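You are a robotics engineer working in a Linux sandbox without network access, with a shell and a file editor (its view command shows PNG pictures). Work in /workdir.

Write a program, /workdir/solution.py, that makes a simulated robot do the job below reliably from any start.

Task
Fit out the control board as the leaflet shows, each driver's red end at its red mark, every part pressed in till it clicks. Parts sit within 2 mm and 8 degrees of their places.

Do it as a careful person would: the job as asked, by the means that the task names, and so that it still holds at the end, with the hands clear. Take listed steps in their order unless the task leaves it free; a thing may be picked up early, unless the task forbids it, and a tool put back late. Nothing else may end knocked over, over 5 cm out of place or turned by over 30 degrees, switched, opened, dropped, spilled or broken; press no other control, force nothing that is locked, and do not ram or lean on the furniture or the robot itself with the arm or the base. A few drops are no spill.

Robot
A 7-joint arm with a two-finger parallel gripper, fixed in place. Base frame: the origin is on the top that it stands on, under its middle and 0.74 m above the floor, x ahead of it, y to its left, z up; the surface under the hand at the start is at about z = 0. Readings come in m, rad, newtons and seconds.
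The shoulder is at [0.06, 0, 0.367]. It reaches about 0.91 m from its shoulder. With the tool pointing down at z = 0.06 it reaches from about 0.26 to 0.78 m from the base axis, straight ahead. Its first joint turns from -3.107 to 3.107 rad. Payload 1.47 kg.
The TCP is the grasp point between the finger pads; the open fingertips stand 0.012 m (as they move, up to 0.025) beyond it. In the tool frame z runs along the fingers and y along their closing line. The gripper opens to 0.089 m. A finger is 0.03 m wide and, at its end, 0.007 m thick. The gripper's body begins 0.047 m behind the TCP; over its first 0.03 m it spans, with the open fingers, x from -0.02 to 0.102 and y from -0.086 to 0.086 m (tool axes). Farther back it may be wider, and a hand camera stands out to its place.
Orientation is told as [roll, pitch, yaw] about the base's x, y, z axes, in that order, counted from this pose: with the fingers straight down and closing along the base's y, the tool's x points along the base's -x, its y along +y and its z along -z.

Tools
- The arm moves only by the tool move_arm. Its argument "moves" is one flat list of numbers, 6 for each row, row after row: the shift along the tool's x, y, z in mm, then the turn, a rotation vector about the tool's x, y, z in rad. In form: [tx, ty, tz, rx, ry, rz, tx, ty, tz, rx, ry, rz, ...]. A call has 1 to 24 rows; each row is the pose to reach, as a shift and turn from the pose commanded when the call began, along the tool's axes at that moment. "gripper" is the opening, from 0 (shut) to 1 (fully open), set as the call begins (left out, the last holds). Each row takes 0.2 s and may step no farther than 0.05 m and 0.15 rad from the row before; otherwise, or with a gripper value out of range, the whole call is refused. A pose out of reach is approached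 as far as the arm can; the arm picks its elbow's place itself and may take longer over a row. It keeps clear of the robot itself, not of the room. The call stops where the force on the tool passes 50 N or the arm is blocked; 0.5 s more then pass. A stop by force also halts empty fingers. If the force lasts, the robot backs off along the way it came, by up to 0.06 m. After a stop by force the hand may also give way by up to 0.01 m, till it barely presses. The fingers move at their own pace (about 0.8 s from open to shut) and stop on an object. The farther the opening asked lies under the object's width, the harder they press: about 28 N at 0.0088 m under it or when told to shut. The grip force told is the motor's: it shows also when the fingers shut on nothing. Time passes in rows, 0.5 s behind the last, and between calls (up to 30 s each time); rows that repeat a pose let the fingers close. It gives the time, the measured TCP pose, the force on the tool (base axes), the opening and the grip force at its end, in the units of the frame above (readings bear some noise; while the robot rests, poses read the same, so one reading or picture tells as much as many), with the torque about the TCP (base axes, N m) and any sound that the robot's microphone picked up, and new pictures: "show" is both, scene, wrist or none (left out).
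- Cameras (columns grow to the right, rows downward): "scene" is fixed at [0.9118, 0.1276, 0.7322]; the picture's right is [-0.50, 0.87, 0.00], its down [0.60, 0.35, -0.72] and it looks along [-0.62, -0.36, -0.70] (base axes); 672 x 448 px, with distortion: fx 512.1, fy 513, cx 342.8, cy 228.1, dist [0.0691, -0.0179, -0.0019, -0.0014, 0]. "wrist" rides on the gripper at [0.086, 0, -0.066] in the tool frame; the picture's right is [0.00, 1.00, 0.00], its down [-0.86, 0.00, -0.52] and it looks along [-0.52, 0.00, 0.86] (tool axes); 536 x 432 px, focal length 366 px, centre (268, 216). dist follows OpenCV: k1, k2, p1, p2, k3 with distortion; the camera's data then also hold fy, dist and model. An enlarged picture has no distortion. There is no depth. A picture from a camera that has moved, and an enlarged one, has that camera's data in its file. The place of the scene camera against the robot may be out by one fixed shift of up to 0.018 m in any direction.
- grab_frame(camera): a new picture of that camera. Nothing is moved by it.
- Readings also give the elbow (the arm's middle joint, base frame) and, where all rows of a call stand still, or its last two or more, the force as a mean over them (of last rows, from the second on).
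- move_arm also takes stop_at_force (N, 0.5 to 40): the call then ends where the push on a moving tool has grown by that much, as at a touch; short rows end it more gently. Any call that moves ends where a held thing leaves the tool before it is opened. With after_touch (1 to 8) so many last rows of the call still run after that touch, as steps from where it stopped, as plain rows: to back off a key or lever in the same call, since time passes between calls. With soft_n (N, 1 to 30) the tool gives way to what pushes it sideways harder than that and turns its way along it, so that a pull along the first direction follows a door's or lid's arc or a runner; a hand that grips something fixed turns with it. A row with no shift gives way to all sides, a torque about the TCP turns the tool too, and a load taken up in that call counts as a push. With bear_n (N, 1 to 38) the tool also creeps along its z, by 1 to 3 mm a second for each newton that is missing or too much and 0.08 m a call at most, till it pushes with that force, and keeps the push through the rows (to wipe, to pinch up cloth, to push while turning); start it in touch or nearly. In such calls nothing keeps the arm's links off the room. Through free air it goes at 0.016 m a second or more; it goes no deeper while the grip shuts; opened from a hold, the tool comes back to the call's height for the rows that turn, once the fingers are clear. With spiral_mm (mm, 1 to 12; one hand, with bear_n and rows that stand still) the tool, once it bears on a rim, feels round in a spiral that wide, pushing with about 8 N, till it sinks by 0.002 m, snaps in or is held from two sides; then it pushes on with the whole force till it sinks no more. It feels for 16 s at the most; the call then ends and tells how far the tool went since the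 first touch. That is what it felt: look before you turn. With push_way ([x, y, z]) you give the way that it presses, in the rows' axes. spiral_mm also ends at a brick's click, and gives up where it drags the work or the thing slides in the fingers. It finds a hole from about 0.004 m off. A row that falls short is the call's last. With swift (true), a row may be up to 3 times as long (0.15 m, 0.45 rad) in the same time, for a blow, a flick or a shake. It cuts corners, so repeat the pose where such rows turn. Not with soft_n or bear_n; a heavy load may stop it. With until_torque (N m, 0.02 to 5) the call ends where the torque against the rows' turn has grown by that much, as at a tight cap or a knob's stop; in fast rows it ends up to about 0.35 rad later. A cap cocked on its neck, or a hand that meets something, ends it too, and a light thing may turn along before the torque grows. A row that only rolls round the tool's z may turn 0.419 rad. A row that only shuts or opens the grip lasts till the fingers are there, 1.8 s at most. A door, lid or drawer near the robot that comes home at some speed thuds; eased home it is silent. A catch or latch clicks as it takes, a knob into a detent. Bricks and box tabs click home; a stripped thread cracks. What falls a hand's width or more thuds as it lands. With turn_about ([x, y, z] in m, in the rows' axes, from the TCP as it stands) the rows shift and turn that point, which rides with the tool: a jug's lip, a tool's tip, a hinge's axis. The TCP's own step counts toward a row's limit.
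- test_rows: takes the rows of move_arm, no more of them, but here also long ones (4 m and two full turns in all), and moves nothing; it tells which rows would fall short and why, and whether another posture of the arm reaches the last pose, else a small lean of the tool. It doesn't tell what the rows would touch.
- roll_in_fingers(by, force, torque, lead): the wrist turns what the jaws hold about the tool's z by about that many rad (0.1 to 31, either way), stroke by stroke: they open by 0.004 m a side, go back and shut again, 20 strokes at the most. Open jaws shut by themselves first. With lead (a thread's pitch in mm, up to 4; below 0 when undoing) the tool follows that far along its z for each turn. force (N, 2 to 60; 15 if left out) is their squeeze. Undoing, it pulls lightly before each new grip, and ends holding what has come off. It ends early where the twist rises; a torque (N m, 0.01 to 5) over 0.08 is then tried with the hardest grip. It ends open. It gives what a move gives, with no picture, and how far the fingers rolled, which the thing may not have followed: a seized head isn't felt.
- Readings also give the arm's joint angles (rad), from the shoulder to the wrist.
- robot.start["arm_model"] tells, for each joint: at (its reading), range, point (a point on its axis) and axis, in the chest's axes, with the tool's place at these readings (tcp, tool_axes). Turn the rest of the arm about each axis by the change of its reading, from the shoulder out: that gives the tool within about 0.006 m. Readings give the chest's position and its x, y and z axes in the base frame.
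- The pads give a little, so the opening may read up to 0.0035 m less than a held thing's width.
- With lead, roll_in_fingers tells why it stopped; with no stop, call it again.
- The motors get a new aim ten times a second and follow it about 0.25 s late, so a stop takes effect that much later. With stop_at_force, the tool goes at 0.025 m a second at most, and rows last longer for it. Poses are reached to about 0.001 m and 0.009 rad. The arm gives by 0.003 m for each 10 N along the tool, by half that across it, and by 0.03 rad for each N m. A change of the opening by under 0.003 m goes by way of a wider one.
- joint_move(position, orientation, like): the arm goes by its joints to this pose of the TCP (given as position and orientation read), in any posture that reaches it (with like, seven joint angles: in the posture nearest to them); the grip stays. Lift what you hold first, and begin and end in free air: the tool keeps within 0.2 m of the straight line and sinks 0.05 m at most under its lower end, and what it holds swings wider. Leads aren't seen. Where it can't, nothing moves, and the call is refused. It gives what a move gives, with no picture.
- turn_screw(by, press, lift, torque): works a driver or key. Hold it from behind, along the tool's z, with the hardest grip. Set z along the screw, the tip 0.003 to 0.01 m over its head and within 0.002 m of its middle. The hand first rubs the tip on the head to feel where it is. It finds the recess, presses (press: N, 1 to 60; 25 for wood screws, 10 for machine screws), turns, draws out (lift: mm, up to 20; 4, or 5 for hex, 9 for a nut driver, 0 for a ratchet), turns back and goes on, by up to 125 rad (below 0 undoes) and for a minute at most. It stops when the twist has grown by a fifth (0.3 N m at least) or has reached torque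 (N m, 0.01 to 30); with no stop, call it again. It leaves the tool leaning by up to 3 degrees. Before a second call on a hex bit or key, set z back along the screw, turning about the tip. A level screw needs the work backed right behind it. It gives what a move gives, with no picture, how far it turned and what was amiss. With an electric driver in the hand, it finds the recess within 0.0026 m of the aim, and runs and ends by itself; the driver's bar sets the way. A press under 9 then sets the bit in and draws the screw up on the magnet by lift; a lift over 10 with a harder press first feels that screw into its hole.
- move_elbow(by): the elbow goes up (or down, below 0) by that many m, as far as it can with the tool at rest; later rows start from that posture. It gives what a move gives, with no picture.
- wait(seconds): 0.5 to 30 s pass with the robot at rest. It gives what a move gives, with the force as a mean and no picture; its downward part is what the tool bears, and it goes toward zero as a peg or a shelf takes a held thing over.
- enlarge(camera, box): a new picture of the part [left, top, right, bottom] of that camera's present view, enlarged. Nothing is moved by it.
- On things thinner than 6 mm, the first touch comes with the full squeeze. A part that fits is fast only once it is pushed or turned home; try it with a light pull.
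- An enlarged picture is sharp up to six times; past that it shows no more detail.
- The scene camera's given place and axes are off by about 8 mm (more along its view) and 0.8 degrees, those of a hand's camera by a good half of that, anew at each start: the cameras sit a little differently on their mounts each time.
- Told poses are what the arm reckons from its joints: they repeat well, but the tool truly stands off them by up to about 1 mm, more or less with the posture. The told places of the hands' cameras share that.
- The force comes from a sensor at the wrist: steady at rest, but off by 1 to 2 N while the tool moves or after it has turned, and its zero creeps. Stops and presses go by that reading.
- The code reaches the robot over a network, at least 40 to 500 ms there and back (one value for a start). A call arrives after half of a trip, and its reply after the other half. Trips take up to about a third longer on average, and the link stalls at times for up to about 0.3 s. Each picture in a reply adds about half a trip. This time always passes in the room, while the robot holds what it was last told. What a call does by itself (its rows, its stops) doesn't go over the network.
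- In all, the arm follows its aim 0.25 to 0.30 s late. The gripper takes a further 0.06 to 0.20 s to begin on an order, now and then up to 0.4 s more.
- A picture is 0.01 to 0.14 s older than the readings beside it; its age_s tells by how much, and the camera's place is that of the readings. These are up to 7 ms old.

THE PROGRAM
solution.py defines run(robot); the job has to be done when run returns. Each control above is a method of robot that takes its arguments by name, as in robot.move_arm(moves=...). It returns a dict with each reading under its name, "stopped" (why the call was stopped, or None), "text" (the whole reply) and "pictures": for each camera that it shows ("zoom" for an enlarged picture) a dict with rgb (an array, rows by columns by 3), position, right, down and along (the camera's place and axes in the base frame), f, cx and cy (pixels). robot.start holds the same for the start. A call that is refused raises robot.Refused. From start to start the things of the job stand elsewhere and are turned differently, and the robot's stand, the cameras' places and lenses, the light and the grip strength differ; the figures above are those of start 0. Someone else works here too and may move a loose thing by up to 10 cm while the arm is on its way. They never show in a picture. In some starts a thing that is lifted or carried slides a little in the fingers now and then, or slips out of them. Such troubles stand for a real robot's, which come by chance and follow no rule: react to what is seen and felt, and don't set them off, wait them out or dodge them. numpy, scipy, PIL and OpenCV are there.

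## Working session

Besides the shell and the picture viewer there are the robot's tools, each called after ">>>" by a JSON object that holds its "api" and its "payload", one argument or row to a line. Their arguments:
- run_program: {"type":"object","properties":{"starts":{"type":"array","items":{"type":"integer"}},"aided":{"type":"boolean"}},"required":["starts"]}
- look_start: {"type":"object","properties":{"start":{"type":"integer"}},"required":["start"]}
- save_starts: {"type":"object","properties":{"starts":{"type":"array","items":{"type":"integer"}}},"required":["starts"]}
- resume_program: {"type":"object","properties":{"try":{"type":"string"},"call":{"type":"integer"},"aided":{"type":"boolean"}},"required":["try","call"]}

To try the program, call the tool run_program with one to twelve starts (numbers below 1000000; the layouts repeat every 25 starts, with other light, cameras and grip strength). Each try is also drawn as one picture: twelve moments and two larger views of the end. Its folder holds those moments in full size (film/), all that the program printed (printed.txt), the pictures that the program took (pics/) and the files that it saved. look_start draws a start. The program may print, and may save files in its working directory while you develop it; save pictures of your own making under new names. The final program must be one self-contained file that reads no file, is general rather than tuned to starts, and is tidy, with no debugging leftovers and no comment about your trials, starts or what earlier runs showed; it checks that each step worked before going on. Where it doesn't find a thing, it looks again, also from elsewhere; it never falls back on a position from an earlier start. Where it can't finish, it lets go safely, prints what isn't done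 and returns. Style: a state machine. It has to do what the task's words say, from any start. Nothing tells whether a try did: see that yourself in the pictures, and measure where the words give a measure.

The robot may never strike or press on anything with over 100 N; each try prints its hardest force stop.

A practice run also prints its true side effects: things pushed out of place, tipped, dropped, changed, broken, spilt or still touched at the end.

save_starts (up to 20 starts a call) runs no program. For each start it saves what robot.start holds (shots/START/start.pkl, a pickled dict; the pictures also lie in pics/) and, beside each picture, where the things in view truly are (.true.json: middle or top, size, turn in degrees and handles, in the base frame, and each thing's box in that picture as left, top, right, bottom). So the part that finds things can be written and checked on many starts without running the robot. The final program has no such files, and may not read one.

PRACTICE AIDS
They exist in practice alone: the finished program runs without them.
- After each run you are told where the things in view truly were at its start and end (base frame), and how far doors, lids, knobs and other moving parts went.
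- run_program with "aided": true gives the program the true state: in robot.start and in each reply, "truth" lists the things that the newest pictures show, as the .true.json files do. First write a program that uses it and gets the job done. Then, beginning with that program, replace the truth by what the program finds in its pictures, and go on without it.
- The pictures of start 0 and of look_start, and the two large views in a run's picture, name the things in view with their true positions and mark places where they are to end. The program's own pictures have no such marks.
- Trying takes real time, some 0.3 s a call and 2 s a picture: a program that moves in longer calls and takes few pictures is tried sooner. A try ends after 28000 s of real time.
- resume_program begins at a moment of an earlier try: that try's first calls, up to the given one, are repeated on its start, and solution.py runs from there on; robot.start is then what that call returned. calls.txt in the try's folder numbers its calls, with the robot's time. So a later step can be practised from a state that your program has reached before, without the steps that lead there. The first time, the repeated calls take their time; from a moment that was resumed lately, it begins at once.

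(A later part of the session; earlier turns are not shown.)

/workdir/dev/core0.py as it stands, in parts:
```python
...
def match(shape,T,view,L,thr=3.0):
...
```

```bash
cd /workdir; cat solution.py; cat dev/base.py dev/m.py dev/bf.py dev/fitparts.py dev/fitboard.py; head -80 tmp/all.txt
```

```text
import numpy as np, pickle, time
from scipy.spatial.transform import Rotation as Rot
R0=np.diag([-1.,1.,-1.])
def rot_of(r): return Rot.from_euler('xyz',r['orientation']).as_matrix()@R0
def Rz(a): return Rot.from_euler('z',a).as_matrix()
def Ry(a): return Rot.from_euler('y',a).as_matrix()
def Rx(a): return Rot.from_euler('x',a).as_matrix()
CAM=np.array([0.086,0,-0.066]); ALONG=np.array([-0.5161,0,0.8565])
class B:
    def __init__(s,robot):
        s.r=robot; s.last=robot.start; s.shots=[]
    @property
    def p(s): return np.array(s.last['position'])
    @property
    def R(s): return rot_of(s.last)
    def go(s,p,R=None,step=0.04,astep=0.12,**kw):
        if R is None: R=s.R
        while True:
            d=s.R.T@(np.array(p)-s.p); w=Rot.from_matrix(s.R.T@R).as_rotvec()
            n=max(1,int(np.ceil(max(np.linalg.norm(d)/step,np.linalg.norm(w)/astep))))
            m=min(n,24)
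            rows=[np.r_[d*1000*(i+1)/n,w*(i+1)/n] for i in range(m)]
            s.last=s.r.move_arm(moves=[float(x) for x in np.ravel(rows)],**kw)
            if s.last['stopped']: print('STOP',s.last['stopped']); break
            if m==n: break
        return s.last
    def look(s,target,dist,yaw,pitch):
        # pitch: turn about tool y ; 0 = fingers down
        R=Rz(yaw)@Ry(pitch)@R0
        s.go(np.array(target)-R@(ALONG*dist+CAM),R)
    def snap(s,tag,box=None,cam='wrist'):
        t=time.time()
        r=s.r.grab_frame(camera=cam) if box is None else s.r.enlarge(camera=cam,box=[int(b) for b in box])
        pic=list(r['pictures'].values())[0]
        s.shots.append(dict(tag=tag,pic=pic,box=box,state={k:v for k,v in s.last.items() if k!='pictures'},reply={k:v for k,v in r.items() if k!='pictures'}))
        print(tag,pic['rgb'].shape,pic['f'],pic['cx'],pic['cy'],'%.1fs'%(time.time()-t))
        return pic
    def save(s): pickle.dump(s.shots,open('shots.pkl','wb'))
def proj(pic,P):
    d=np.array(P)-pic['position']; z=d@pic['along']
    return np.array([pic['cx']+pic['f']*(d@pic['right'])/z,pic['cy']+pic['f']*(d@pic['down'])/z])
def zoom_at(b,tag,P,k=6.0):
    R=b.R; c=b.p+R@CAM
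    pic=dict(position=c,along=R@ALONG,right=R@np.array([0,1.,0]),down=R@np.array([-0.8565,0,-0.5161]),f=365.5,cx=268,cy=216)
    u=proj(pic,P); w=536/k; h=432/k
    x=np.clip(u[0]-w/2,0,536-w); y=np.clip(u[1]-h/2,0,432-h)
    return b.snap(tag,[round(x),round(y),round(x+w),round(y+h)])
def run(robot):
    b=B(robot)
    sc=robot.start['pictures']['scene']
    c=np.array(sc['position']); a=np.array(sc['along'])
    b.go([0.45,-0.1,0.3])
    P=c+a*0.62
    z=np.array(sc['down']); 
    def zs(tag,Q,k):
        u=proj(sc,Q); w=672/k;h=448/k
        b.snap(tag,[u[0]-w/2,u[1]-h/2,u[0]+w/2,u[1]+h/2],cam='scene')
    for tag,x in [('fromx-',a),('fromy',np.cross(a,z)),('fromy',-np.cross(a,z))]:
        R=np.c_[x,np.cross(z,x),z]
        b.go(P,R,gripper=1.0)
        print(tag,b.last['position'],P,b.last['joint angles'])
        zs(tag,P-z*0.08,2)
        for g in (0.25,):
            b.last=robot.move_arm(moves=[0]*6*7,gripper=g)
            print(b.last['gripper_width'])
            zs(tag,P-z*0.015,6)
            zs(tag,P-z*0.08,2)
    b.go([0.40,-0.05,0.2],R0)
    # probe
    def probe(R,g):
        b.go([0.40,-0.05,0.06],R,gripper=g)
        b.last=robot.move_arm(moves=[0]*6*5)
        b.go([0.40,-0.05,-0.01],R,stop_at_force=2.0,step=0.004)
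        r=robot.wait(seconds=0.5); b.last=r
        print('probe',np.round(r['orientation'],3),r['gripper_width'],r['position'],r['ft_force'])
        b.go([0.40,-0.05,0.06],R)
    for g in (1,0.75,0.5,0.35,0.25,0.15,0.05,0): probe(R0,g)
    print(b.last['text'])
    for p in (0.1,0.2,0.35,0.5,0.65,0.8,1.0,-0.1,-0.2,-0.35,-0.5,-0.65,-0.8): probe(Rz(np.pi/2)@Ry(p)@R0,0.25)
    for p in (0.15,0.3,0.5,0.7): probe(Rx(p)@R0,0.25)
    b.save()
import numpy as np, pickle, time
from scipy.spatial.transform import Rotation as Rot
R0=np.diag([-1.,1.,-1.])
def rot_of(r): return Rot.from_euler('xyz',r['orientation']).as_matrix()@R0
def Rz(a): return Rot.from_euler('z',a).as_matrix()
def Ry(a): return Rot.from_euler('y',a).as_matrix()
def Rx(a): return Rot.from_euler('x',a).as_matrix()
CAM=np.array([0.086,0,-0.066]); ALONG=np.array([-0.5161,0,0.8565])
class B:
    def __init__(s,robot):
        s.r=robot; s.last=robot.start; s.shots=[]
    @property
    def p(s): return np.array(s.last['position'])
    @property
    def R(s): return rot_of(s.last)
    def go(s,p,R=None,step=0.04,astep=0.12,**kw):
        if R is None: R=s.R
        while True:
            d=s.R.T@(np.array(p)-s.p); w=Rot.from_matrix(s.R.T@R).as_rotvec()
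            n=max(1,int(np.ceil(max(np.linalg.norm(d)/step,np.linalg.norm(w)/astep))))
            m=min(n,24)
            rows=[np.r_[d*1000*(i+1)/n,w*(i+1)/n] for i in range(m)]
            s.last=s.r.move_arm(moves=[float(x) for x in np.ravel(rows)],**kw)
            if s.last['stopped']: print('STOP',s.last['stopped']); break
            if m==n: break
        return s.last
    def look(s,target,dist,yaw,pitch):
        # pitch: turn about tool y ; 0 = fingers down
        R=Rz(yaw)@Ry(pitch)@R0
        s.go(np.array(target)-R@(ALONG*dist+CAM),R)
    def snap(s,tag,box=None,cam='wrist'):
        t=time.time()
        r=s.r.grab_frame(camera=cam) if box is None else s.r.enlarge(camera=cam,box=[int(b) for b in box])
        pic=list(r['pictures'].values())[0]
        s.shots.append(dict(tag=tag,pic=pic,box=box,state={k:v for k,v in s.last.items() if k!='pictures'},reply={k:v for k,v in r.items() if k!='pictures'}))
        print(tag,pic['rgb'].shape,pic['f'],pic['cx'],pic['cy'],'%.1fs'%(time.time()-t))
        return pic
    def save(s): pickle.dump(s.shots,open('shots.pkl','wb'))
def proj(pic,P):
    d=np.array(P)-pic['position']; z=d@pic['along']
    return np.array([pic['cx']+pic['f']*(d@pic['right'])/z,pic['cy']+pic['f']*(d@pic['down'])/z])
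def zoom_at(b,tag,P,k=6.0):
    R=b.R; c=b.p+R@CAM
    pic=dict(position=c,along=R@ALONG,right=R@np.array([0,1.,0]),down=R@np.array([-0.8565,0,-0.5161]),f=365.5,cx=268,cy=216)
    u=proj(pic,P); w=536/k; h=432/k
    x=np.clip(u[0]-w/2,0,536-w); y=np.clip(u[1]-h/2,0,432-h)
    return b.snap(tag,[round(x),round(y),round(x+w),round(y+h)])
import sys, pickle, numpy as np, cv2, os
# usage: [CROP=w] [SC=s] m.py run out cols idx...   montage of shots
S=pickle.load(open(sys.argv[1]+'/shots.pkl','rb'))
cols=int(sys.argv[3]); idx=[int(i) for i in sys.argv[4:]] or range(len(S))
ims=[]; C=int(os.environ.get('CROP',0)); SC=float(os.environ.get('SC',1))
for i in idx:
    im=np.zeros((432,536,3),np.uint8); a=S[i]['pic']['rgb'][:432,:536,::-1]; im[:a.shape[0],:a.shape[1]]=a
    if C: im=im[216-C//2:216+C//2,268-C//2:268+C//2].copy()
    if SC!=1: im=cv2.resize(im,None,fx=SC,fy=SC,interpolation=cv2.INTER_AREA)
    cv2.putText(im,f"{i} {S[i]['tag']}",(3,14),0,0.5,(0,255,255),1); ims.append(im)
while len(ims)%cols: ims.append(np.zeros_like(ims[0]))
cv2.imwrite(sys.argv[2],np.vstack([np.hstack(ims[i:i+cols]) for i in range(0,len(ims),cols)]))
import pickle, numpy as np, cv2
for s in range(25):
    st=pickle.load(open(f'shots/{s}/start.pkl','rb')); p=st['pictures']['scene']
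    hsv=cv2.cvtColor(cv2.GaussianBlur(p['rgb'],(3,3),0),cv2.COLOR_RGB2HSV)
    m=(hsv[...,0]>84)&(hsv[...,0]<103)&(hsv[...,1]>110)&(hsv[...,2]>25)
    v,u=np.nonzero(m)
    xy=cv2.undistortPoints(np.c_[u,v].astype(float)[:,None],np.array([[p['f'],0,p['cx']],[0,p['fy'],p['cy']],[0,0,1]]),p['dist'])[:,0]
    d=xy[:,:1]*p['right']+xy[:,1:]*p['down']+p['along']
    P=p['position']+d*((0.01-p['position'][2])/d[:,2])[:,None]
    g=np.zeros((500,500),np.uint8); ij=np.round((P[:,:2]+1)/0.004).astype(int); ok=(ij>=0).all(1)&(ij<500).all(1); ij=ij[ok];P=P[ok]
    g[ij[:,0],ij[:,1]]=1
    n,l=cv2.connectedComponents(cv2.dilate(g,np.ones((5,5))))
    lab=l[ij[:,0],ij[:,1]]; k=np.bincount(lab).argmax()
    r=cv2.minAreaRect(P[lab==k,:2].astype(np.float32))
    print(s,np.round(r[0],3),'r=%.2f'%np.hypot(r[0][0]-0.06,r[0][1]),np.round(r[1],3),round(r[2]),(lab==k).sum())
for f in ('10_geometry','20_models','30_vision'): exec(open(f'/workdir/src/{f}.py').read())
import pickle,time,sys
S15=pickle.load(open('runs/006_start15/shots.pkl','rb')); S0=pickle.load(open('runs/005_start0/shots.pkl','rb'))
p,Tb,E,D,df=pickle.load(open('tmp/board_fit.pkl','rb'))
def gains(S): return TABLE_COLOUR/np.median(np.concatenate([s['pic']['rgb'].reshape(-1,3)[::50] for s in S]),0)*255
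def draw(view,shape,T,k=1,C=380):
    im=cv2.resize((255*(view.rgb/255.)**.7).astype('u1'),None,fx=k,fy=k,interpolation=cv2.INTER_CUBIC)
    e=Edges(shape,T,view,5000)
    for p in (view.project(apply(T,e.points))+.5)*k-.5: cv2.circle(im,tuple(int(round(v*16)) for v in p),12,(255,0,255),-1,cv2.LINE_AA,4)
    return im[(216-C//2)*k:(216+C//2)*k,(268-C//2)*k:(268+C//2)*k]
UPS=[np.eye(3),turn(EX*np.pi/2),turn(-EX*np.pi/2),turn(EY*np.pi/2),turn(-EY*np.pi/2)]
def find(shape,views,mid):
    col=tuple(m for m in dict.fromkeys(shape.material) if COLOURED[m]); out=[]
    P=Patch(views[0],mid,shape.radius+8,0.7)
    for U in UPS:
        for y in np.arange(0,360,10)*DEG:
            R=turn(EZ*y)@U; out.append(P.slide(shape,pose(R,mid-R@shape.middle),col))
    out.sort(key=lambda o:-o[0]); res=[]
    for m,T in out[:14]:
        Ts=[]; tot=0
        for v in views:
            Q=Patch(v,apply(T,shape.middle),shape.radius+8,0.3); T1=Q.slide(shape,T,col)[1]
            T1,_,sup=fit_edges(shape,T1,[v],stiffness(1,0.1),(1,.6,.3,.2)); Ts.append(T1); tot+=Q.compare(shape,T1,col)[0]+100*sup
        res.append((tot,Ts))
    res.sort(key=lambda o:-o[0]); print([round(r[0]) for r in res]); return res[0][1]
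if __name__=='__main__':
    g15,g0=gains(S15[49:]),gains(S0); print(g15,g0)
    jobs={'relay':(relay_boxes(),S15[49:53],[565,-143,15]),'wide':(plug_boxes(4),S15[53:57],[568,-100,8]),'fuse':(fuse_boxes('yellow'),S15[57:61],[408,-245,2]),
      'narl':(plug_boxes(2),S15[61:65],[480,-269,8]),'nar':(plug_boxes(2),S15[65:69],[312,-248,10]),
      'drvlie':(driver_boxes('blue','white'),S0[0:4],[434,-238,7]),'extr':(driver_boxes('gold','black'),S0[4:8],[475,-245,12]),'axis':(driver_boxes('blue','white'),S0[12:16],[421,-397,12]),'stick':(stick_boxes(),S0[8:12],[482,-343,27])}
    out={}; ims=[]
    for k,(B,S,mid) in jobs.items():
        is15=S[0]['tag'] in('relay','wide','fuse','narl','nar')
        V=[View(s['pic'],E if is15 else None,g15 if is15 else g0) for s in S]; sh=Shape(B,0.7); t=time.time()
        Ts=find(sh,V,np.array(mid,float)); out[k]=(V,Ts); print(k,time.time()-t)
        ims.append(cv2.resize(draw(V[2],sh,Ts[2]),(300,300)))
    pickle.dump(out,open('tmp/parts_init.pkl','wb'))
    cv2.imwrite('tmp/a.png',np.vstack([np.hstack(ims[:5]),np.hstack(ims[5:]+ims[:1])])[:,:,::-1])
exec(open('/workdir/dev/core0.py').read())
S=pickle.load(open('runs/006_start15/shots.pkl','rb'))[:49]
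P0=dict(zp=9,pitch=29.0,lw=18,l0=7.4,l1=14.6,dw=18,d0=14.7,d1=38.8,dz=17.5,sx=6.35,sw=2.5,sv=26.9,sl=20.3,rw=18,r1=45,
 f1u=-58,f2u=-24,fw=22,fv=-6,fl=9,fz=19,fsw=16.1,fsl=2.4,flw=18,fl0=-18.5,fl1=-11.3,
 wu=-55,ww=27.6,n1u=-16,n2u=17,nw=17.5,pv=-36,pl=11.2,pz=20,ru=55,rW=31,rv=-35,rl=15,rz=17,uu=58,uw=16.1,uv=-10,ul=8.8,uz=22,
 cu=16,cv=-6,cw=14,cz=10.5,Fu=85.5,Fv=57.5,Ft=5,Fz=12,Fb=0.7,tu=105.5,tw=24,tz=4,
 h0=-11.2,h1=8.7,k0=9.6,k1=12.3,kv0=0.3,kv1=3.9,hw=7.6,g0=-6.2,g1=3.7,j0=4.6,j1=7.3,uhw=13.6,uhl=6.3,b1u=-8,b1w=2.3,b1l=8.2,b2u=8,b2w=2.3,b2l=8.2)
def build(p):
    p=type('o',(),p); z=p.zp; B=[box('pcb',2*(p.Fu-p.Ft)-1,2*(p.Fv-p.Ft)-1,(0,z))]
    for k in range(5):
        u=(k-2)*p.pitch
        B+=[box('blue' if k<3 else 'yellow',span(u,p.lw),(p.l0,p.l1),(z,z+.02)),box('black',span(u,p.dw),(p.d0,p.d1),(z,p.dz)),box('red',span(u,p.rw),(p.d1,p.r1),(z,z+.02))]
    for u,c in ((p.f1u,'red'),(p.f2u,'yellow')):
        B+=[box('black',span(u,p.fw),span(p.fv,p.fl),(z,p.fz)),box(c,span(u,p.flw),(p.fl0,p.fl1),(z,z+.02))]
    for u,w in ((p.wu,p.ww),(p.n1u,p.nw),(p.n2u,p.nw)): B+=[box('green',span(u,w),span(p.pv,p.pl),(z,p.pz))]
    B+=[box('black',span(p.ru,p.rW),span(p.rv,p.rl),(z,p.rz)),box('metal',span(p.uu,p.uw),span(p.uv,p.ul),(z,p.uz)),box('black',span(p.cu,p.cw),span(p.cv,p.cw),(z,p.cz))]
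    D=lambda x,y,z: box('grey',x,y,(z,z+.01))
    for k in range(5): B+=[D(span((k-2)*p.pitch+s*p.sx,p.sw),span(p.sv,p.sl),p.dz) for s in (-1,1)]
    B+=[D(span(u,p.fsw),span(p.fv,p.fsl),p.fz) for u in (p.f1u,p.f2u)]
    B+=[D((p.wu+p.h0,p.wu+p.h1),span(p.pv,p.hw),p.pz),D((p.wu+p.k0,p.wu+p.k1),(p.pv+p.kv0,p.pv+p.kv1),p.pz)]
    for u in (p.n1u,p.n2u): B+=[D((u+p.g0,u+p.g1),span(p.pv,p.hw),p.pz),D((u+p.j0,u+p.j1),(p.pv+p.kv0,p.pv+p.kv1),p.pz)]
    B+=[D(span(p.uu,p.uhw),span(p.uv,p.uhl),p.uz),D(span(p.ru+p.b1u,p.b1w),span(p.rv,p.b1l),p.rz),D(span(p.ru+p.b2u,p.b2l),span(p.rv,p.b2w),p.rz)]
    for s in (-1,1):
        B+=[box('teal',2*p.Fu,span(s*(p.Fv-p.Ft/2),p.Ft),(0,p.Fz),p.Fb),box('teal',span(s*(p.Fu-p.Ft/2),p.Ft),2*(p.Fv-p.Ft),(0,p.Fz),p.Fb),box('teal',sorted((s*p.Fu,s*p.tu)),p.tw,(0,p.tz),p.Fb)]
    return B
class Lite:
    def __init__(s,B): s.lo=np.array([b[1] for b in B],float); s.hi=np.array([b[2] for b in B],float); s.bevel=np.array([b[3] for b in B],float)
def tw(x): return np.r_[x[:3],x[3:]/100]
if __name__=='__main__':
    V=[View(s['pic']) for s in S]
    T0=flat_pose(428,-141,-45*DEG)@pose(None,(18.1,18.2,0))
    keys=list(P0); n=len(keys); p0=np.array([P0[k] for k in keys],float)
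    x=np.r_[p0,np.zeros(6+6+42+1)]
    def unpack(x): return dict(zip(keys,x[:n])),nudged(T0,tw(x[n:n+6])),nudged(np.eye(4),tw(x[n+6:n+12])),x[n+12:-1].reshape(7,6),x[-1]
    f0=[v.f for v in V]
    def setcams(E,D,df):
        for k,v in enumerate(V): v.T=v.told@E@nudged(np.eye(4),tw(D[k//7])); v.f=f0[k]*(1+df/100)
    for it,(L,wide,wp,wd) in enumerate([(9,1,30,30),(6,1,30,30),(4,1,30,10),(3,1,3,10),(10,0,3,10),(7,0,1,5),(5,0,1,5),(3,0,1,5),(2,0,1,5),(2,0,1,5)]):
        p,T,E,D,df=unpack(x); setcams(E,D,df); sh=Shape(build(p),2.0)
        M=[(v,match(sh,T,v,L)) for k,v in enumerate(V) if (k%7==0)==bool(wide)]; M=[(v,m) for v,m in M if m]
        def fun(x):
            p,T,E,D,df=unpack(x); setcams(E,D,df); li=Lite(build(p))
            r=[((v.project(apply(T,pts(li,m,sh)))-m['q'])*m['m']).sum(1)*np.where(sh.material[sh.edge_box[m['i']]]==8,0.3,1) for v,m in M]
            pr=np.r_[(x[:n]-p0)*np.where([k in('pitch','Fb','zp') for k in keys],3000,wp),x[n+2]*1,x[n+3:n+5]*3,x[n+6:n+12]*.1,(D*[1,1,1,3,3,3]).ravel()*wd,df*(30 if wide else 1)]
            return np.concatenate(r+[pr]),len(pr)
        x,r=solve(fun,x,1,scale=L/4); print(it,len(r),np.median(abs(r)).round(3),flush=True)
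    p,T,E,D,df=unpack(x); setcams(E,D,df)
    print({k:round(float(v),2) for k,v in p.items()}); print('T',x[n:n+6].round(2),'E',x[n+6:n+12].round(2),'df',df); print(D.round(2))
    pickle.dump(unpack(x),open('tmp/board_fit.pkl','wb'))
    sh=Shape(build(p),1.0)
    cv2.imwrite('tmp/a.png',np.vstack([np.hstack([draw(V[k],sh,T,1) for k in r]) for r in ((1,5,11),(13,37,48))])[:,:,::-1])
== start 0 [0.2765, -0.2506, 0.2893] [0.0, 0.0, 0.0] scene [0.9118 0.1276 0.7322] 365.5
   axis driver              0.421  -0.397  0.012 r=0.58 yaw  -165 tilt   0 [0.015, 0.02, 0.023]
   axis driver              0.434  -0.238  0.007 r=0.49 yaw  -180 tilt  99 [0.015, 0.02, 0.023]
   axis driver              0.606  -0.075  0.020 r=0.61 yaw  -150 tilt   0 [0.015, 0.02, 0.023]
   bed relay                0.151  -0.068  0.012 r=0.17 yaw  -105 tilt   0 [0.029, 0.013, 0.023]
   blade fuse               0.195  -0.423  0.002 r=0.47 yaw    57 tilt  87 [0.019, 0.005, 0.019]
   blade fuse               0.295  -0.416  0.002 r=0.51 yaw    15 tilt  87 [0.019, 0.005, 0.019]
   control board leaflet    0.267  -0.561  0.133 r=0.62 yaw  -179 tilt   0 [0.42, 0.193, 0.265]
   extruder driver          0.475  -0.245  0.012 r=0.53 yaw  -141 tilt   0 [0.015, 0.02, 0.023]
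   extruder driver          0.643  -0.296  0.012 r=0.71 yaw    54 tilt   0 [0.015, 0.02, 0.023]
   firmware stick           0.482  -0.343  0.027 r=0.59 yaw   178 tilt   0 [0.018, 0.009, 0.044]
   module rack              0.085  -0.230  0.008 r=0.25 yaw   180 tilt   0 [0.16, 0.038, 0.015]
   module rack              0.095  -0.340  0.008 r=0.35 yaw   180 tilt   0 [0.16, 0.038, 0.015]
   module rack              0.534  -0.345  0.008 r=0.64 yaw   178 tilt   0 [0.16, 0.038, 0.015]
   narrow terminal plug    -0.044  -0.357  0.010 r=0.36 yaw    16 tilt   0 [0.013, 0.015, 0.02]
   narrow terminal plug     0.149  -0.411  0.010 r=0.44 yaw   -42 tilt   0 [0.013, 0.015, 0.02]
   wide terminal plug      -0.013  -0.175  0.010 r=0.18 yaw    -4 tilt   0 [0.023, 0.015, 0.02]
== start 1 [0.3329, 0.2976, 0.2936] [0.0, 0.0, 0.0] scene [ 0.1442 -0.2864  1.0019] 365.5
   axis driver              0.224   0.296  0.020 r=0.37 yaw   -46 tilt   0 [0.015, 0.02, 0.023]
   axis driver              0.347   0.219  0.012 r=0.41 yaw   -26 tilt   0 [0.015, 0.02, 0.023]
   bed relay                0.449   0.042  0.012 r=0.45 yaw   -94 tilt   0 [0.029, 0.013, 0.023]
   blade fuse               0.572   0.058  0.002 r=0.57 yaw    65 tilt  87 [0.019, 0.005, 0.019]
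   blade fuse               0.648  -0.122  0.002 r=0.66 yaw  -155 tilt  87 [0.019, 0.005, 0.019]
   control board leaflet    0.477   0.329  0.133 r=0.58 yaw   -43 tilt   0 [0.42, 0.193, 0.265]
   extruder driver          0.161   0.275  0.012 r=0.32 yaw   -88 tilt   0 [0.015, 0.02, 0.023]
   extruder driver          0.287   0.325  0.012 r=0.43 yaw  -148 tilt   0 [0.015, 0.02, 0.023]
   firmware stick           0.260   0.258  0.027 r=0.37 yaw   -46 tilt   0 [0.018, 0.009, 0.044]
   module rack              0.110   0.216  0.008 r=0.24 yaw   -45 tilt   0 [0.16, 0.038, 0.015]
   module rack              0.224   0.296  0.008 r=0.37 yaw   -46 tilt   0 [0.16, 0.038, 0.015]
   narrow terminal plug     0.294  -0.093  0.010 r=0.31 yaw  -119 tilt   0 [0.013, 0.015, 0.02]
   narrow terminal plug     0.633  -0.072  0.010 r=0.64 yaw   -16 tilt   0 [0.013, 0.015, 0.02]
   wide terminal plug       0.340  -0.067  0.010 r=0.35 yaw    80 tilt   0 [0.023, 0.015, 0.02]
== start 2 [0.4432, -0.0045, 0.2904] [0.0, 0.0, -0.002] scene [0.0645 0.4797 0.54  ] 365.5
   axis driver              0.253   0.045  0.012 r=0.26 yaw   -65 tilt   0 [0.015, 0.02, 0.023]
   axis driver              0.276  -0.152  0.012 r=0.32 yaw   129 tilt   0 [0.015, 0.02, 0.023]
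   axis driver              0.284  -0.049  0.012 r=0.29 yaw   -29 tilt   0 [0.015, 0.02, 0.023]
   bed relay                0.348  -0.283  0.012 r=0.45 yaw   125 tilt   0 [0.029, 0.013, 0.023]
   blade fuse               0.495  -0.265  0.009 r=0.56 yaw    50 tilt 180 [0.019, 0.005, 0.019]
   control board leaflet    0.678  -0.011  0.133 r=0.68 yaw   -46 tilt   0 [0.42, 0.193, 0.265]
   extruder driver          0.215  -0.222  0.012 r=0.31 yaw   120 tilt   0 [0.015, 0.02, 0.023]
   extruder driver          0.299   0.118  0.012 r=0.32 yaw  -145 tilt   0 [0.015, 0.02, 0.023]
   firmware stick           0.414  -0.030  0.027 r=0.42 yaw   -27 tilt   0 [0.018, 0.009, 0.044]
   module rack              0.216  -0.032  0.008 r=0.22 yaw   -45 tilt   0 [0.16, 0.038, 0.015]
   module rack              0.368  -0.006  0.008 r=0.37 yaw   -27 tilt   0 [0.16, 0.038, 0.015]
   module rack              0.633  -0.294  0.008 r=0.70 yaw   -45 tilt   0 [0.16, 0.038, 0.015]
   narrow terminal plug     0.538  -0.095  0.010 r=0.55 yaw   -95 tilt   0 [0.013, 0.015, 0.02]
   narrow terminal plug     0.754  -0.289  0.010 r=0.81 yaw   160 tilt   0 [0.013, 0.015, 0.02]
== start 3 [0.0928, 0.4449, 0.33] [0.0, 0.0, 0.0] scene [-0.3132  1.04    0.8707] 365.5
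   axis driver              0.277   0.585  0.012 r=0.65 yaw   168 tilt   0 [0.015, 0.02, 0.023]
   axis driver              0.313   0.370  0.012 r=0.48 yaw    64 tilt   0 [0.015, 0.02, 0.023]
   axis driver              0.422   0.361  0.012 r=0.56 yaw   164 tilt   0 [0.015, 0.02, 0.023]
   bed relay                0.407   0.151  0.012 r=0.43 yaw   -93 tilt   0 [0.029, 0.013, 0.023]
   blade fuse               0.232   0.324  0.008 r=0.40 yaw  -166 tilt 132 [0.019, 0.005, 0.019]
   blade fuse               0.240  -0.138  0.002 r=0.28 yaw    33 tilt  87 [0.019, 0.005, 0.019]
   extruder driver          0.170   0.327  0.012 r=0.37 yaw    16 tilt   0 [0.015, 0.02, 0.023]
   extruder driver          0.488   0.524  0.012 r=0.72 yaw   -80 tilt   0 [0.015, 0.02, 0.023]
   firmware stick           0.370   0.371  0.027 r=0.52 yaw   -94 tilt   0 [0.018, 0.009, 0.044]
   module rack              0.230   0.475  0.008 r=0.53 yaw   -90 tilt   0 [0.16, 0.038, 0.015]
   module rack              0.373   0.423  0.008 r=0.56 yaw   -94 tilt   0 [0.16, 0.038, 0.015]
   narrow terminal plug     0.331  -0.133  0.010 r=0.36 yaw    80 tilt   0 [0.013, 0.015, 0.02]
   narrow terminal plug     0.422   0.292  0.010 r=0.51 yaw    71 tilt   0 [0.013, 0.015, 0.02]
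   output pulley            0.250   0.665  0.007 r=0.71 yaw   -90 tilt   0 [0.038, 0.038, 0.014]
   wide terminal plug       0.439   0.046  0.010 r=0.44 yaw    44 tilt   0 [0.023, 0.015, 0.02]
== start 4 [0.452, 0.2844, 0.3083] [0.0, 0.0, 0.002] scene [0.5274 0.8945 0.7137] 365.5
   axis driver              0.406   0.259  0.012 r=0.48 yaw   106 tilt   0 [0.015, 0.02, 0.023]
   axis driver              0.419   0.396  0.012 r=0.58 yaw  -138 tilt   0 [0.015, 0.02, 0.023]
   axis driver              0.459   0.269  0.012 r=0.53 yaw   -72 tilt   0 [0.015, 0.02, 0.023]
   bed relay                0.285  -0.255  0.012 r=0.38 yaw  -100 tilt   0 [0.029, 0.013, 0.023]
   blade fuse               0.310   0.112  0.002 r=0.33 yaw   177 tilt  87 [0.019, 0.005, 0.019]
   control board leaflet    0.647  -0.031  0.133 r=0.65 yaw  -128 tilt   0 [0.42, 0.193, 0.265]
   extruder driver          0.517   0.320  0.012 r=0.61 yaw     6 tilt   0 [0.015, 0.02, 0.023]
   extruder driver          0.740   0.345  0.012 r=0.82 yaw  -170 tilt   0 [0.015, 0.02, 0.023]
   firmware stick           0.567   0.156  0.027 r=0.59 yaw  -147 tilt   0 [0.018, 0.009, 0.044]
   module rack              0.569   0.315  0.008 r=0.65 yaw  -135 tilt   0 [0.16, 0.038, 0.015]
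   module rack              0.610   0.185  0.008 r=0.64 yaw  -147 tilt   0 [0.16, 0.038, 0.015]
   narrow terminal plug     0.135  -0.182  0.010 r=0.23 yaw  -142 tilt   0 [0.013, 0.015, 0.02]
   narrow terminal plug     0.497   0.042  0.010 r=0.50 yaw  -177 tilt   0 [0.013, 0.015, 0.02]
   output pulley            0.718   0.435  0.007 r=0.84 yaw  -135 tilt   0 [0.038, 0.038, 0.014]
   wide terminal plug       0.314   0.047  0.008 r=0.32 yaw    94 tilt  90 [0.023, 0.015, 0.02]
== start 5 [0.0258, -0.4307, 0.299] [0.0, 0.0, 0.0] scene [-0.329   0.1482  0.6386] 365.5
```

View /workdir/start0/pics/000_scene.png

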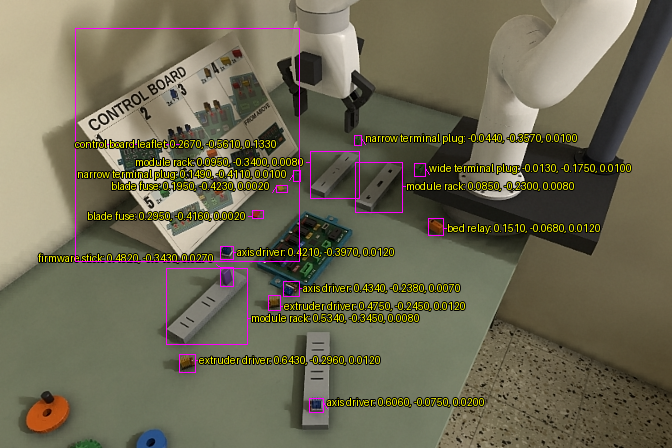

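View /workdir/tmp/m_scene0.png

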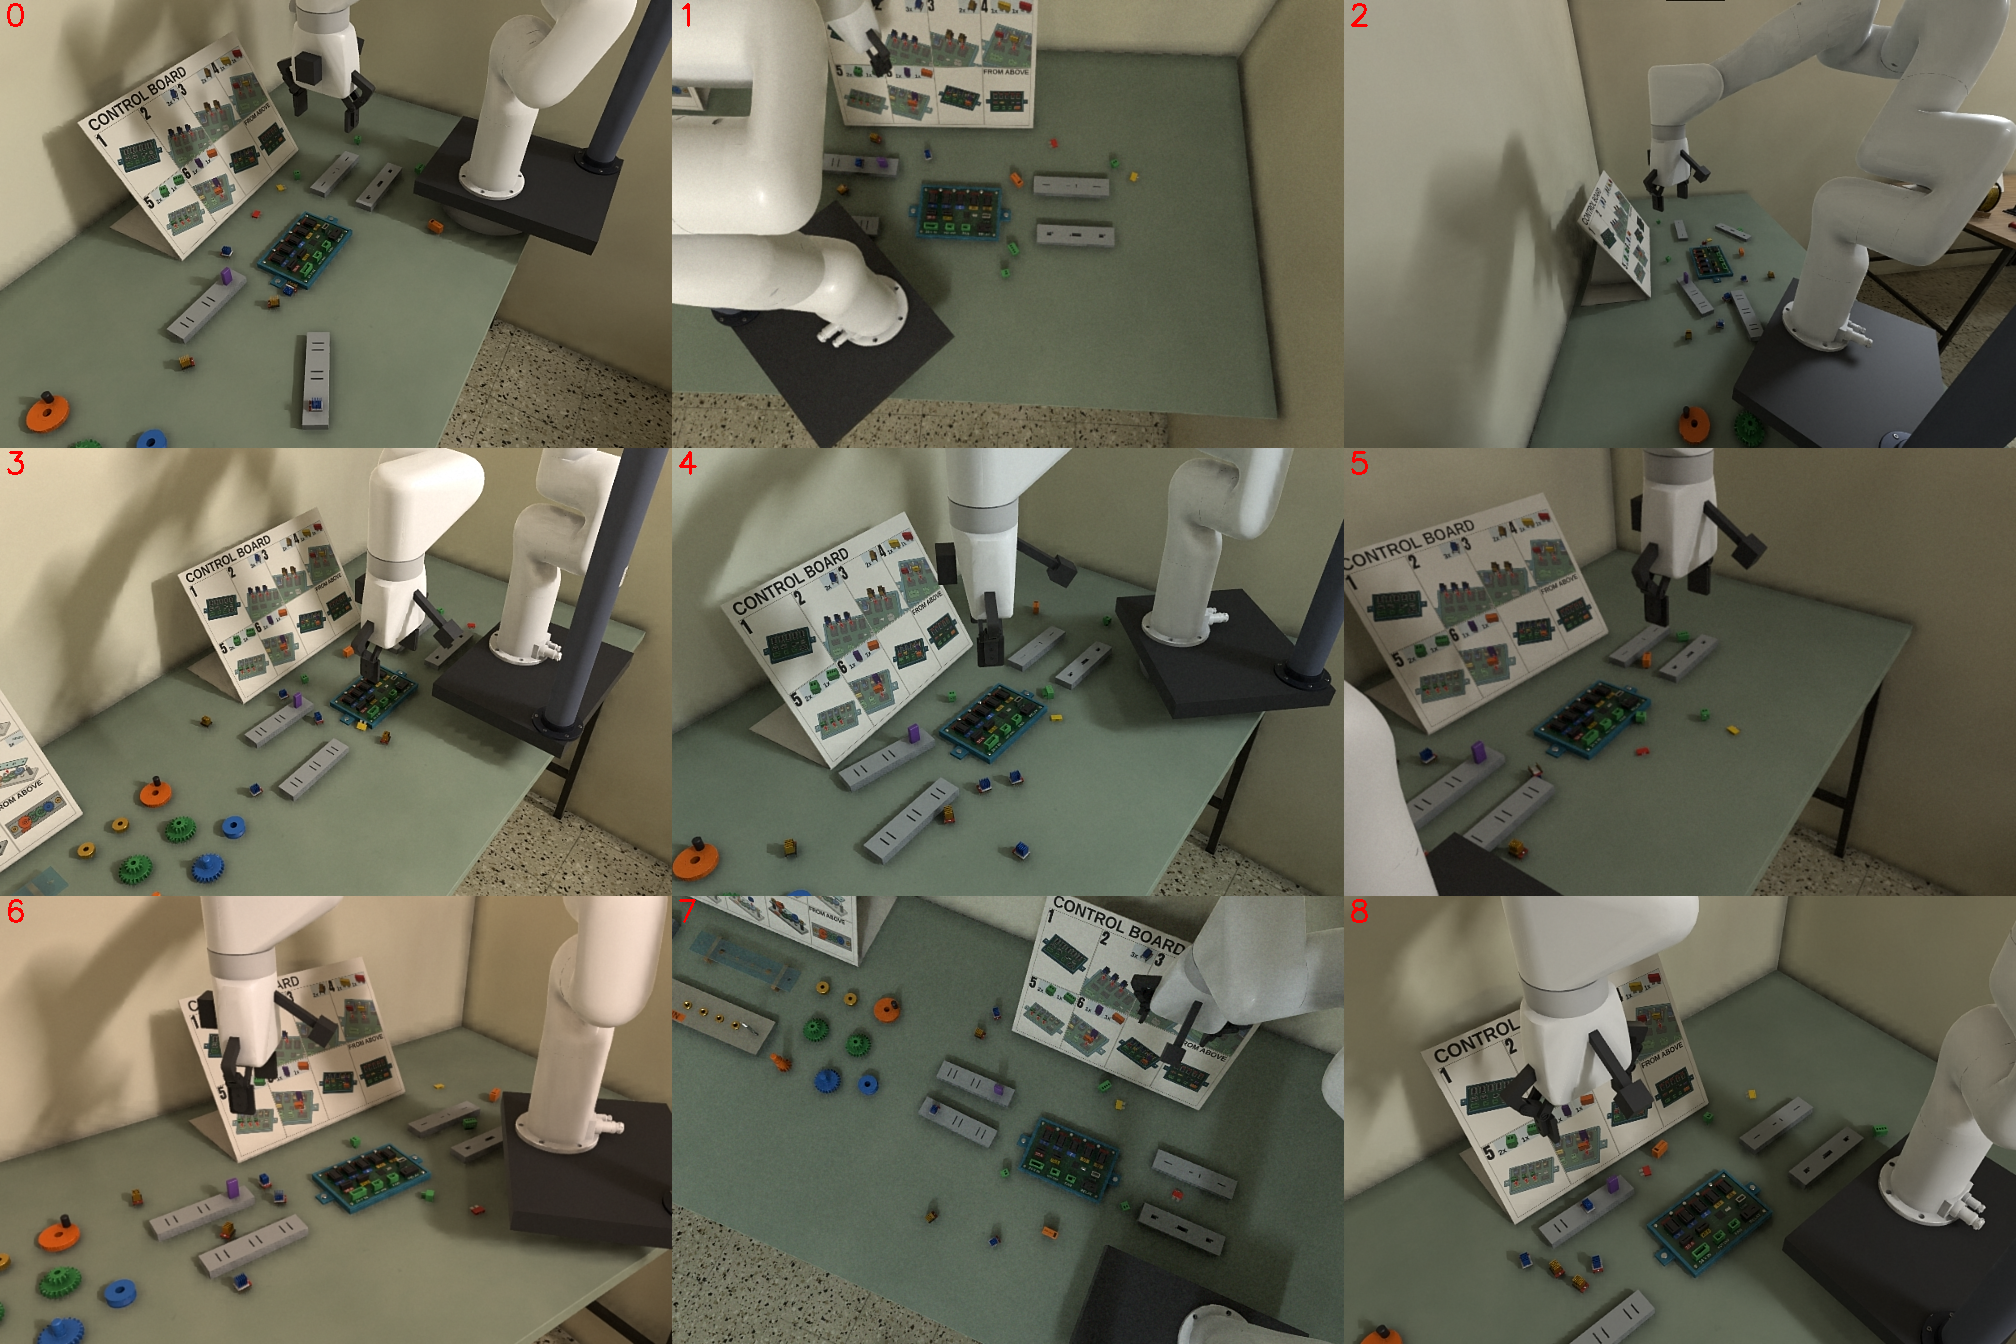

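```bash
cd /workdir; python3 - <<'E'
import re,collections
s=None; C=collections.defaultdict(list)
for l in open('tmp/all.txt'):
    if l.startswith('=='): s=int(l.split()[2]); continue
    if s>=25: break
    m=re.match(r'\s+(.*?)\s+(-?\d\.\d+)\s+(-?\d\.\d+)\s+(-?\d\.\d+) r=(\S+) yaw\s+(-?\d+) tilt\s+(\d+)',l)
    n,x,y,z,r,yaw,t=m.groups()
    if any(k in n for k in('driver','fuse','plug','relay','stick')): C[n].append((int(t),float(z),s,float(x),float(y)))
for n,v in C.items():
    print(n,len(v)); 
    c=collections.defaultdict(list)
    for t,z,s,x,y in v: c[(t,z)].append(s)
    for k in sorted(c): print('   ',k,len(c[k]),c[k] if len(c[k])<8 else '')
import math
al=[(round(math.hypot(x-.06,y),3),n,s,x,y,t) for n,v in C.items() for t,z,s,x,y in v]
al.sort(); print(al[:14]); print(al[-14:])
import pickle,numpy as np
st=pickle.load(open('shots/0/start.pkl','rb')); np.set_printoptions(precision=4,suppress=True)
print(st['arm_model']); print(st.keys()); print(st['text'][:1500])
E
cat shots/0/pics/*wrist.true.json | head -60
```

```text
axis driver 74
    (0, 0.012) 61 
    (0, 0.02) 9 
    (97, 0.01) 1 [9]
    (99, 0.007) 2 [0, 16]
    (173, 0.013) 1 [5]
bed relay 24
    (0, 0.012) 22 
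    (90, 0.015) 2 [10, 15]
blade fuse 47
    (87, 0.002) 44 
    (96, 0.015) 1 [12]
    (132, 0.008) 1 [3]
    (180, 0.009) 1 [2]
extruder driver 49
    (0, 0.012) 45 
    (0, 0.02) 3 [10, 12, 13]
    (97, 0.01) 1 [16]
firmware stick 25
    (0, 0.027) 25 
narrow terminal plug 48
    (0, 0.01) 43 
    (0, 0.018) 1 [22]
    (90, 0.007) 2 [6, 21]
    (90, 0.008) 2 [9, 15]
wide terminal plug 23
    (0, 0.01) 20 
    (53, 0.007) 1 [24]
    (90, 0.008) 2 [4, 15]
[(0.114, 'bed relay', 0, 0.151, -0.068, 0), (0.15, 'blade fuse', 6, 0.175, 0.096, 87), (0.162, 'wide terminal plug', 16, 0.141, -0.14, 0), (0.17, 'axis driver', 12, 0.223, -0.048, 0), (0.17, 'extruder driver', 17, 0.23, 0.003, 0), (0.171, 'axis driver', 10, 0.231, 0.004, 0), (0.18, 'extruder driver', 18, 0.239, -0.022, 0), (0.182, 'axis driver', 12, 0.229, 0.068, 0), (0.184, 'narrow terminal plug', 24, 0.21, 0.106, 0), (0.19, 'axis driver', 23, 0.181, -0.146, 0), (0.19, 'wide terminal plug', 0, -0.013, -0.175, 0), (0.196, 'extruder driver', 10, 0.251, -0.044, 0), (0.196, 'extruder driver', 11, 0.219, -0.115, 0), (0.197, 'narrow terminal plug', 4, 0.135, -0.182, 0)]
[(0.72, 'extruder driver', 24, 0.713, 0.303, 0), (0.733, 'blade fuse', 21, 0.753, -0.24, 87), (0.735, 'axis driver', 7, 0.5, 0.589, 0), (0.747, 'wide terminal plug', 18, 0.772, -0.227, 0), (0.752, 'narrow terminal plug', 2, 0.754, -0.289, 0), (0.763, 'extruder driver', 4, 0.74, 0.345, 0), (0.763, 'narrow terminal plug', 21, 0.616, -0.523, 90), (0.764, 'wide terminal plug', 12, 0.804, -0.174, 0), (0.777, 'narrow terminal plug', 10, 0.755, -0.348, 0), (0.786, 'blade fuse', 13, 0.808, -0.243, 87), (0.789, 'wide terminal plug', 5, 0.231, -0.77, 0), (0.808, 'narrow terminal plug', 13, 0.704, -0.488, 0), (0.812, 'blade fuse', 15, 0.726, -0.464, 87), (0.834, 'wide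 terminal plug', 13, 0.752, -0.465, 0)]
{'at': [-0.96342, -0.43529, 0.10018, 2.57139, 0.05009, 1.00391, 2.2424], 'range': [[-3.05433, 3.05433], [-2.02458, 2.05949], [-3.05433, 3.05433], [-0.05236, 3.15905], [-3.05433, 3.05433], [-1.65806, 3.10669], [-3.05433, 3.05433]], 'point': [[0.06, 0.0, 0.0], [0.06, 0.0, 0.0], [-0.0105, 0.1015, 0.2657], [0.0208, 0.0656, 0.2877], [0.2295, -0.1908, 0.1692], [0.2295, -0.1908, 0.1692], [0.2768, -0.2503, 0.0722]], 'axis': [[0.0, 0.0, 1.0], [0.8211, 0.5707, 0.0], [-0.2407, 0.3463, 0.9067], [0.7653, 0.6423, -0.0421], [0.5248, -0.6606, -0.5368], [0.783, 0.622, 0.0002], [0.0003, -0.0001, -1.0]], 'slides': [False, False, False, False, False, False, False], 'tcp': [0.2768, -0.2503, -0.0776], 'tool_axes': [[-1.0, 0.0003, -0.0003], [0.0003, 1.0, -0.0001], [0.0003, -0.0001, -1.0]]}
dict_keys(['stopped', 'text', 'time_s', 'position', 'orientation', 'ft_force', 'wrist_torque', 'gripper_width', 'gripper_force', 'joint angles', 'elbow', 'chest position', 'chest axes', 'pictures', 'arm_model'])
time_s: 0.0
position: [0.2765, -0.2506, 0.2893]
orientation: [0.0, 0.0, 0.0]
ft_force: [0.0, 0.0, 0.0]
wrist_torque: [0.0, 0.0, 0.0]
gripper_width: 0.0889
gripper_force: 0.0
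joint angles: [-0.963, -0.435, 0.099, 2.571, 0.051, 1.004, 2.243]
elbow: [0.021, 0.066, 0.655]
chest position: [0.0001, -0.0001, 0.3671]
chest axes: [[1.0, -0.0002, 0.0], [0.0002, 1.0, 0.0], [0.0, 0.0, 1.0]]
{"time_s": 0.0, "things": [{"name": "axis driver", "centre": [0.606, -0.075, 0.02], "size": [0.015, 0.02, 0.023], "yaw": -150.0, "tilt": 0, "foot_top_z": [0.009, 0.032], "box": [386, 343, 406, 363]}, {"name": "extruder driver", "centre": [0.475, -0.245, 0.012], "size": [0.015, 0.02, 0.023], "yaw": -141.0, "tilt": 0, "foot_top_z": [0.0, 0.023], "box": [260, 261, 282, 285]}, {"name": "axis driver", "centre": [0.434, -0.238, 0.007], "size": [0.015, 0.02, 0.023], "yaw": -180.0, "tilt": 99, "foot_top_z": [-0.002, 0.017], "box": [269, 233, 287, 254]}, {"name": "extruder driver", "centre": [0.643, -0.296, 0.012], "size": [0.015, 0.02, 0.023], "yaw": 54.0, "tilt": 0, "foot_top_z": [0.0, 0.023], "box": [227, 353, 243, 377]}, {"name": "axis driver", "centre": [0.421, -0.397, 0.012], "size": [0.015, 0.02, 0.023], "yaw": -165.0, "tilt": 0, "foot_top_z": [0.0, 0.023], "box": [124, 224, 148, 247]}, {"name": "firmware stick", "centre": [0.482, -0.343, 0.027], "size": [0.018, 0.009, 0.044], "yaw": 178.0, "tilt": 0, "foot_top_z": [0.005, 0.049], "box": [180, 275, 193, 306]}, {"name": "narrow terminal plug", "centre": [0.149, -0.411, 0.01], "size": [0.013, 0.015, 0.02], "yaw": -42.0, "tilt": 0, "foot_top_z": [0.0, 0.02]}, {"name": "wide terminal plug", "centre": [-0.013, -0.175, 0.01], "size": [0.023, 0.015, 0.02], "yaw": -4.0, "tilt": 0, "foot_top_z": [0.0, 0.02]}, {"name": "narrow terminal plug", "centre": [-0.044, -0.357, 0.01], "size": [0.013, 0.015, 0.02], "yaw": 16.0, "tilt": 0, "foot_top_z": [0.0, 0.02]}, {"name": "blade fuse", "centre": [0.195, -0.423, 0.002], "size": [0.019,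 0.005, 0.019], "yaw": 57.0, "tilt": 87, "foot_top_z": [-0.001, 0.005], "box": [39, 0, 69, 20]}, {"name": "bed relay", "centre": [0.151, -0.068, 0.012], "size": [0.029, 0.013, 0.023], "yaw": -105.0, "tilt": 0, "foot_top_z": [0.0, 0.023]}, {"name": "blade fuse", "centre": [0.295, -0.416, 0.002], "size": [0.019, 0.005, 0.019], "yaw": 15.0, "tilt": 87, "foot_top_z": [-0.001, 0.005], "box": [79, 112, 107, 135]}, {"name": "module rack", "centre": [0.085, -0.23, 0.008], "size": [0.16, 0.038, 0.015], "yaw": 180.0, "tilt": 0, "foot_top_z": [0.0, 0.015]}, {"name": "module rack", "centre": [0.095, -0.34, 0.008], "size": [0.16, 0.038, 0.015], "yaw": 180.0, "tilt": 0, "foot_top_z": [0.0, 0.015]}, {"name": "control board leaflet", "centre": [0.267, -0.561, 0.133], "size": [0.42, 0.193, 0.265], "yaw": -179.0, "tilt": 0, "foot_top_z": [0.0, 0.265], "box": [0, 0, 92, 332]}, {"name": "module rack", "centre": [0.534, -0.345, 0.008], "size": [0.16, 0.038, 0.015], "yaw": 178.0, "tilt": 0, "foot_top_z": [0.0, 0.015], "box": [171, 253, 211, 354]}]}
```

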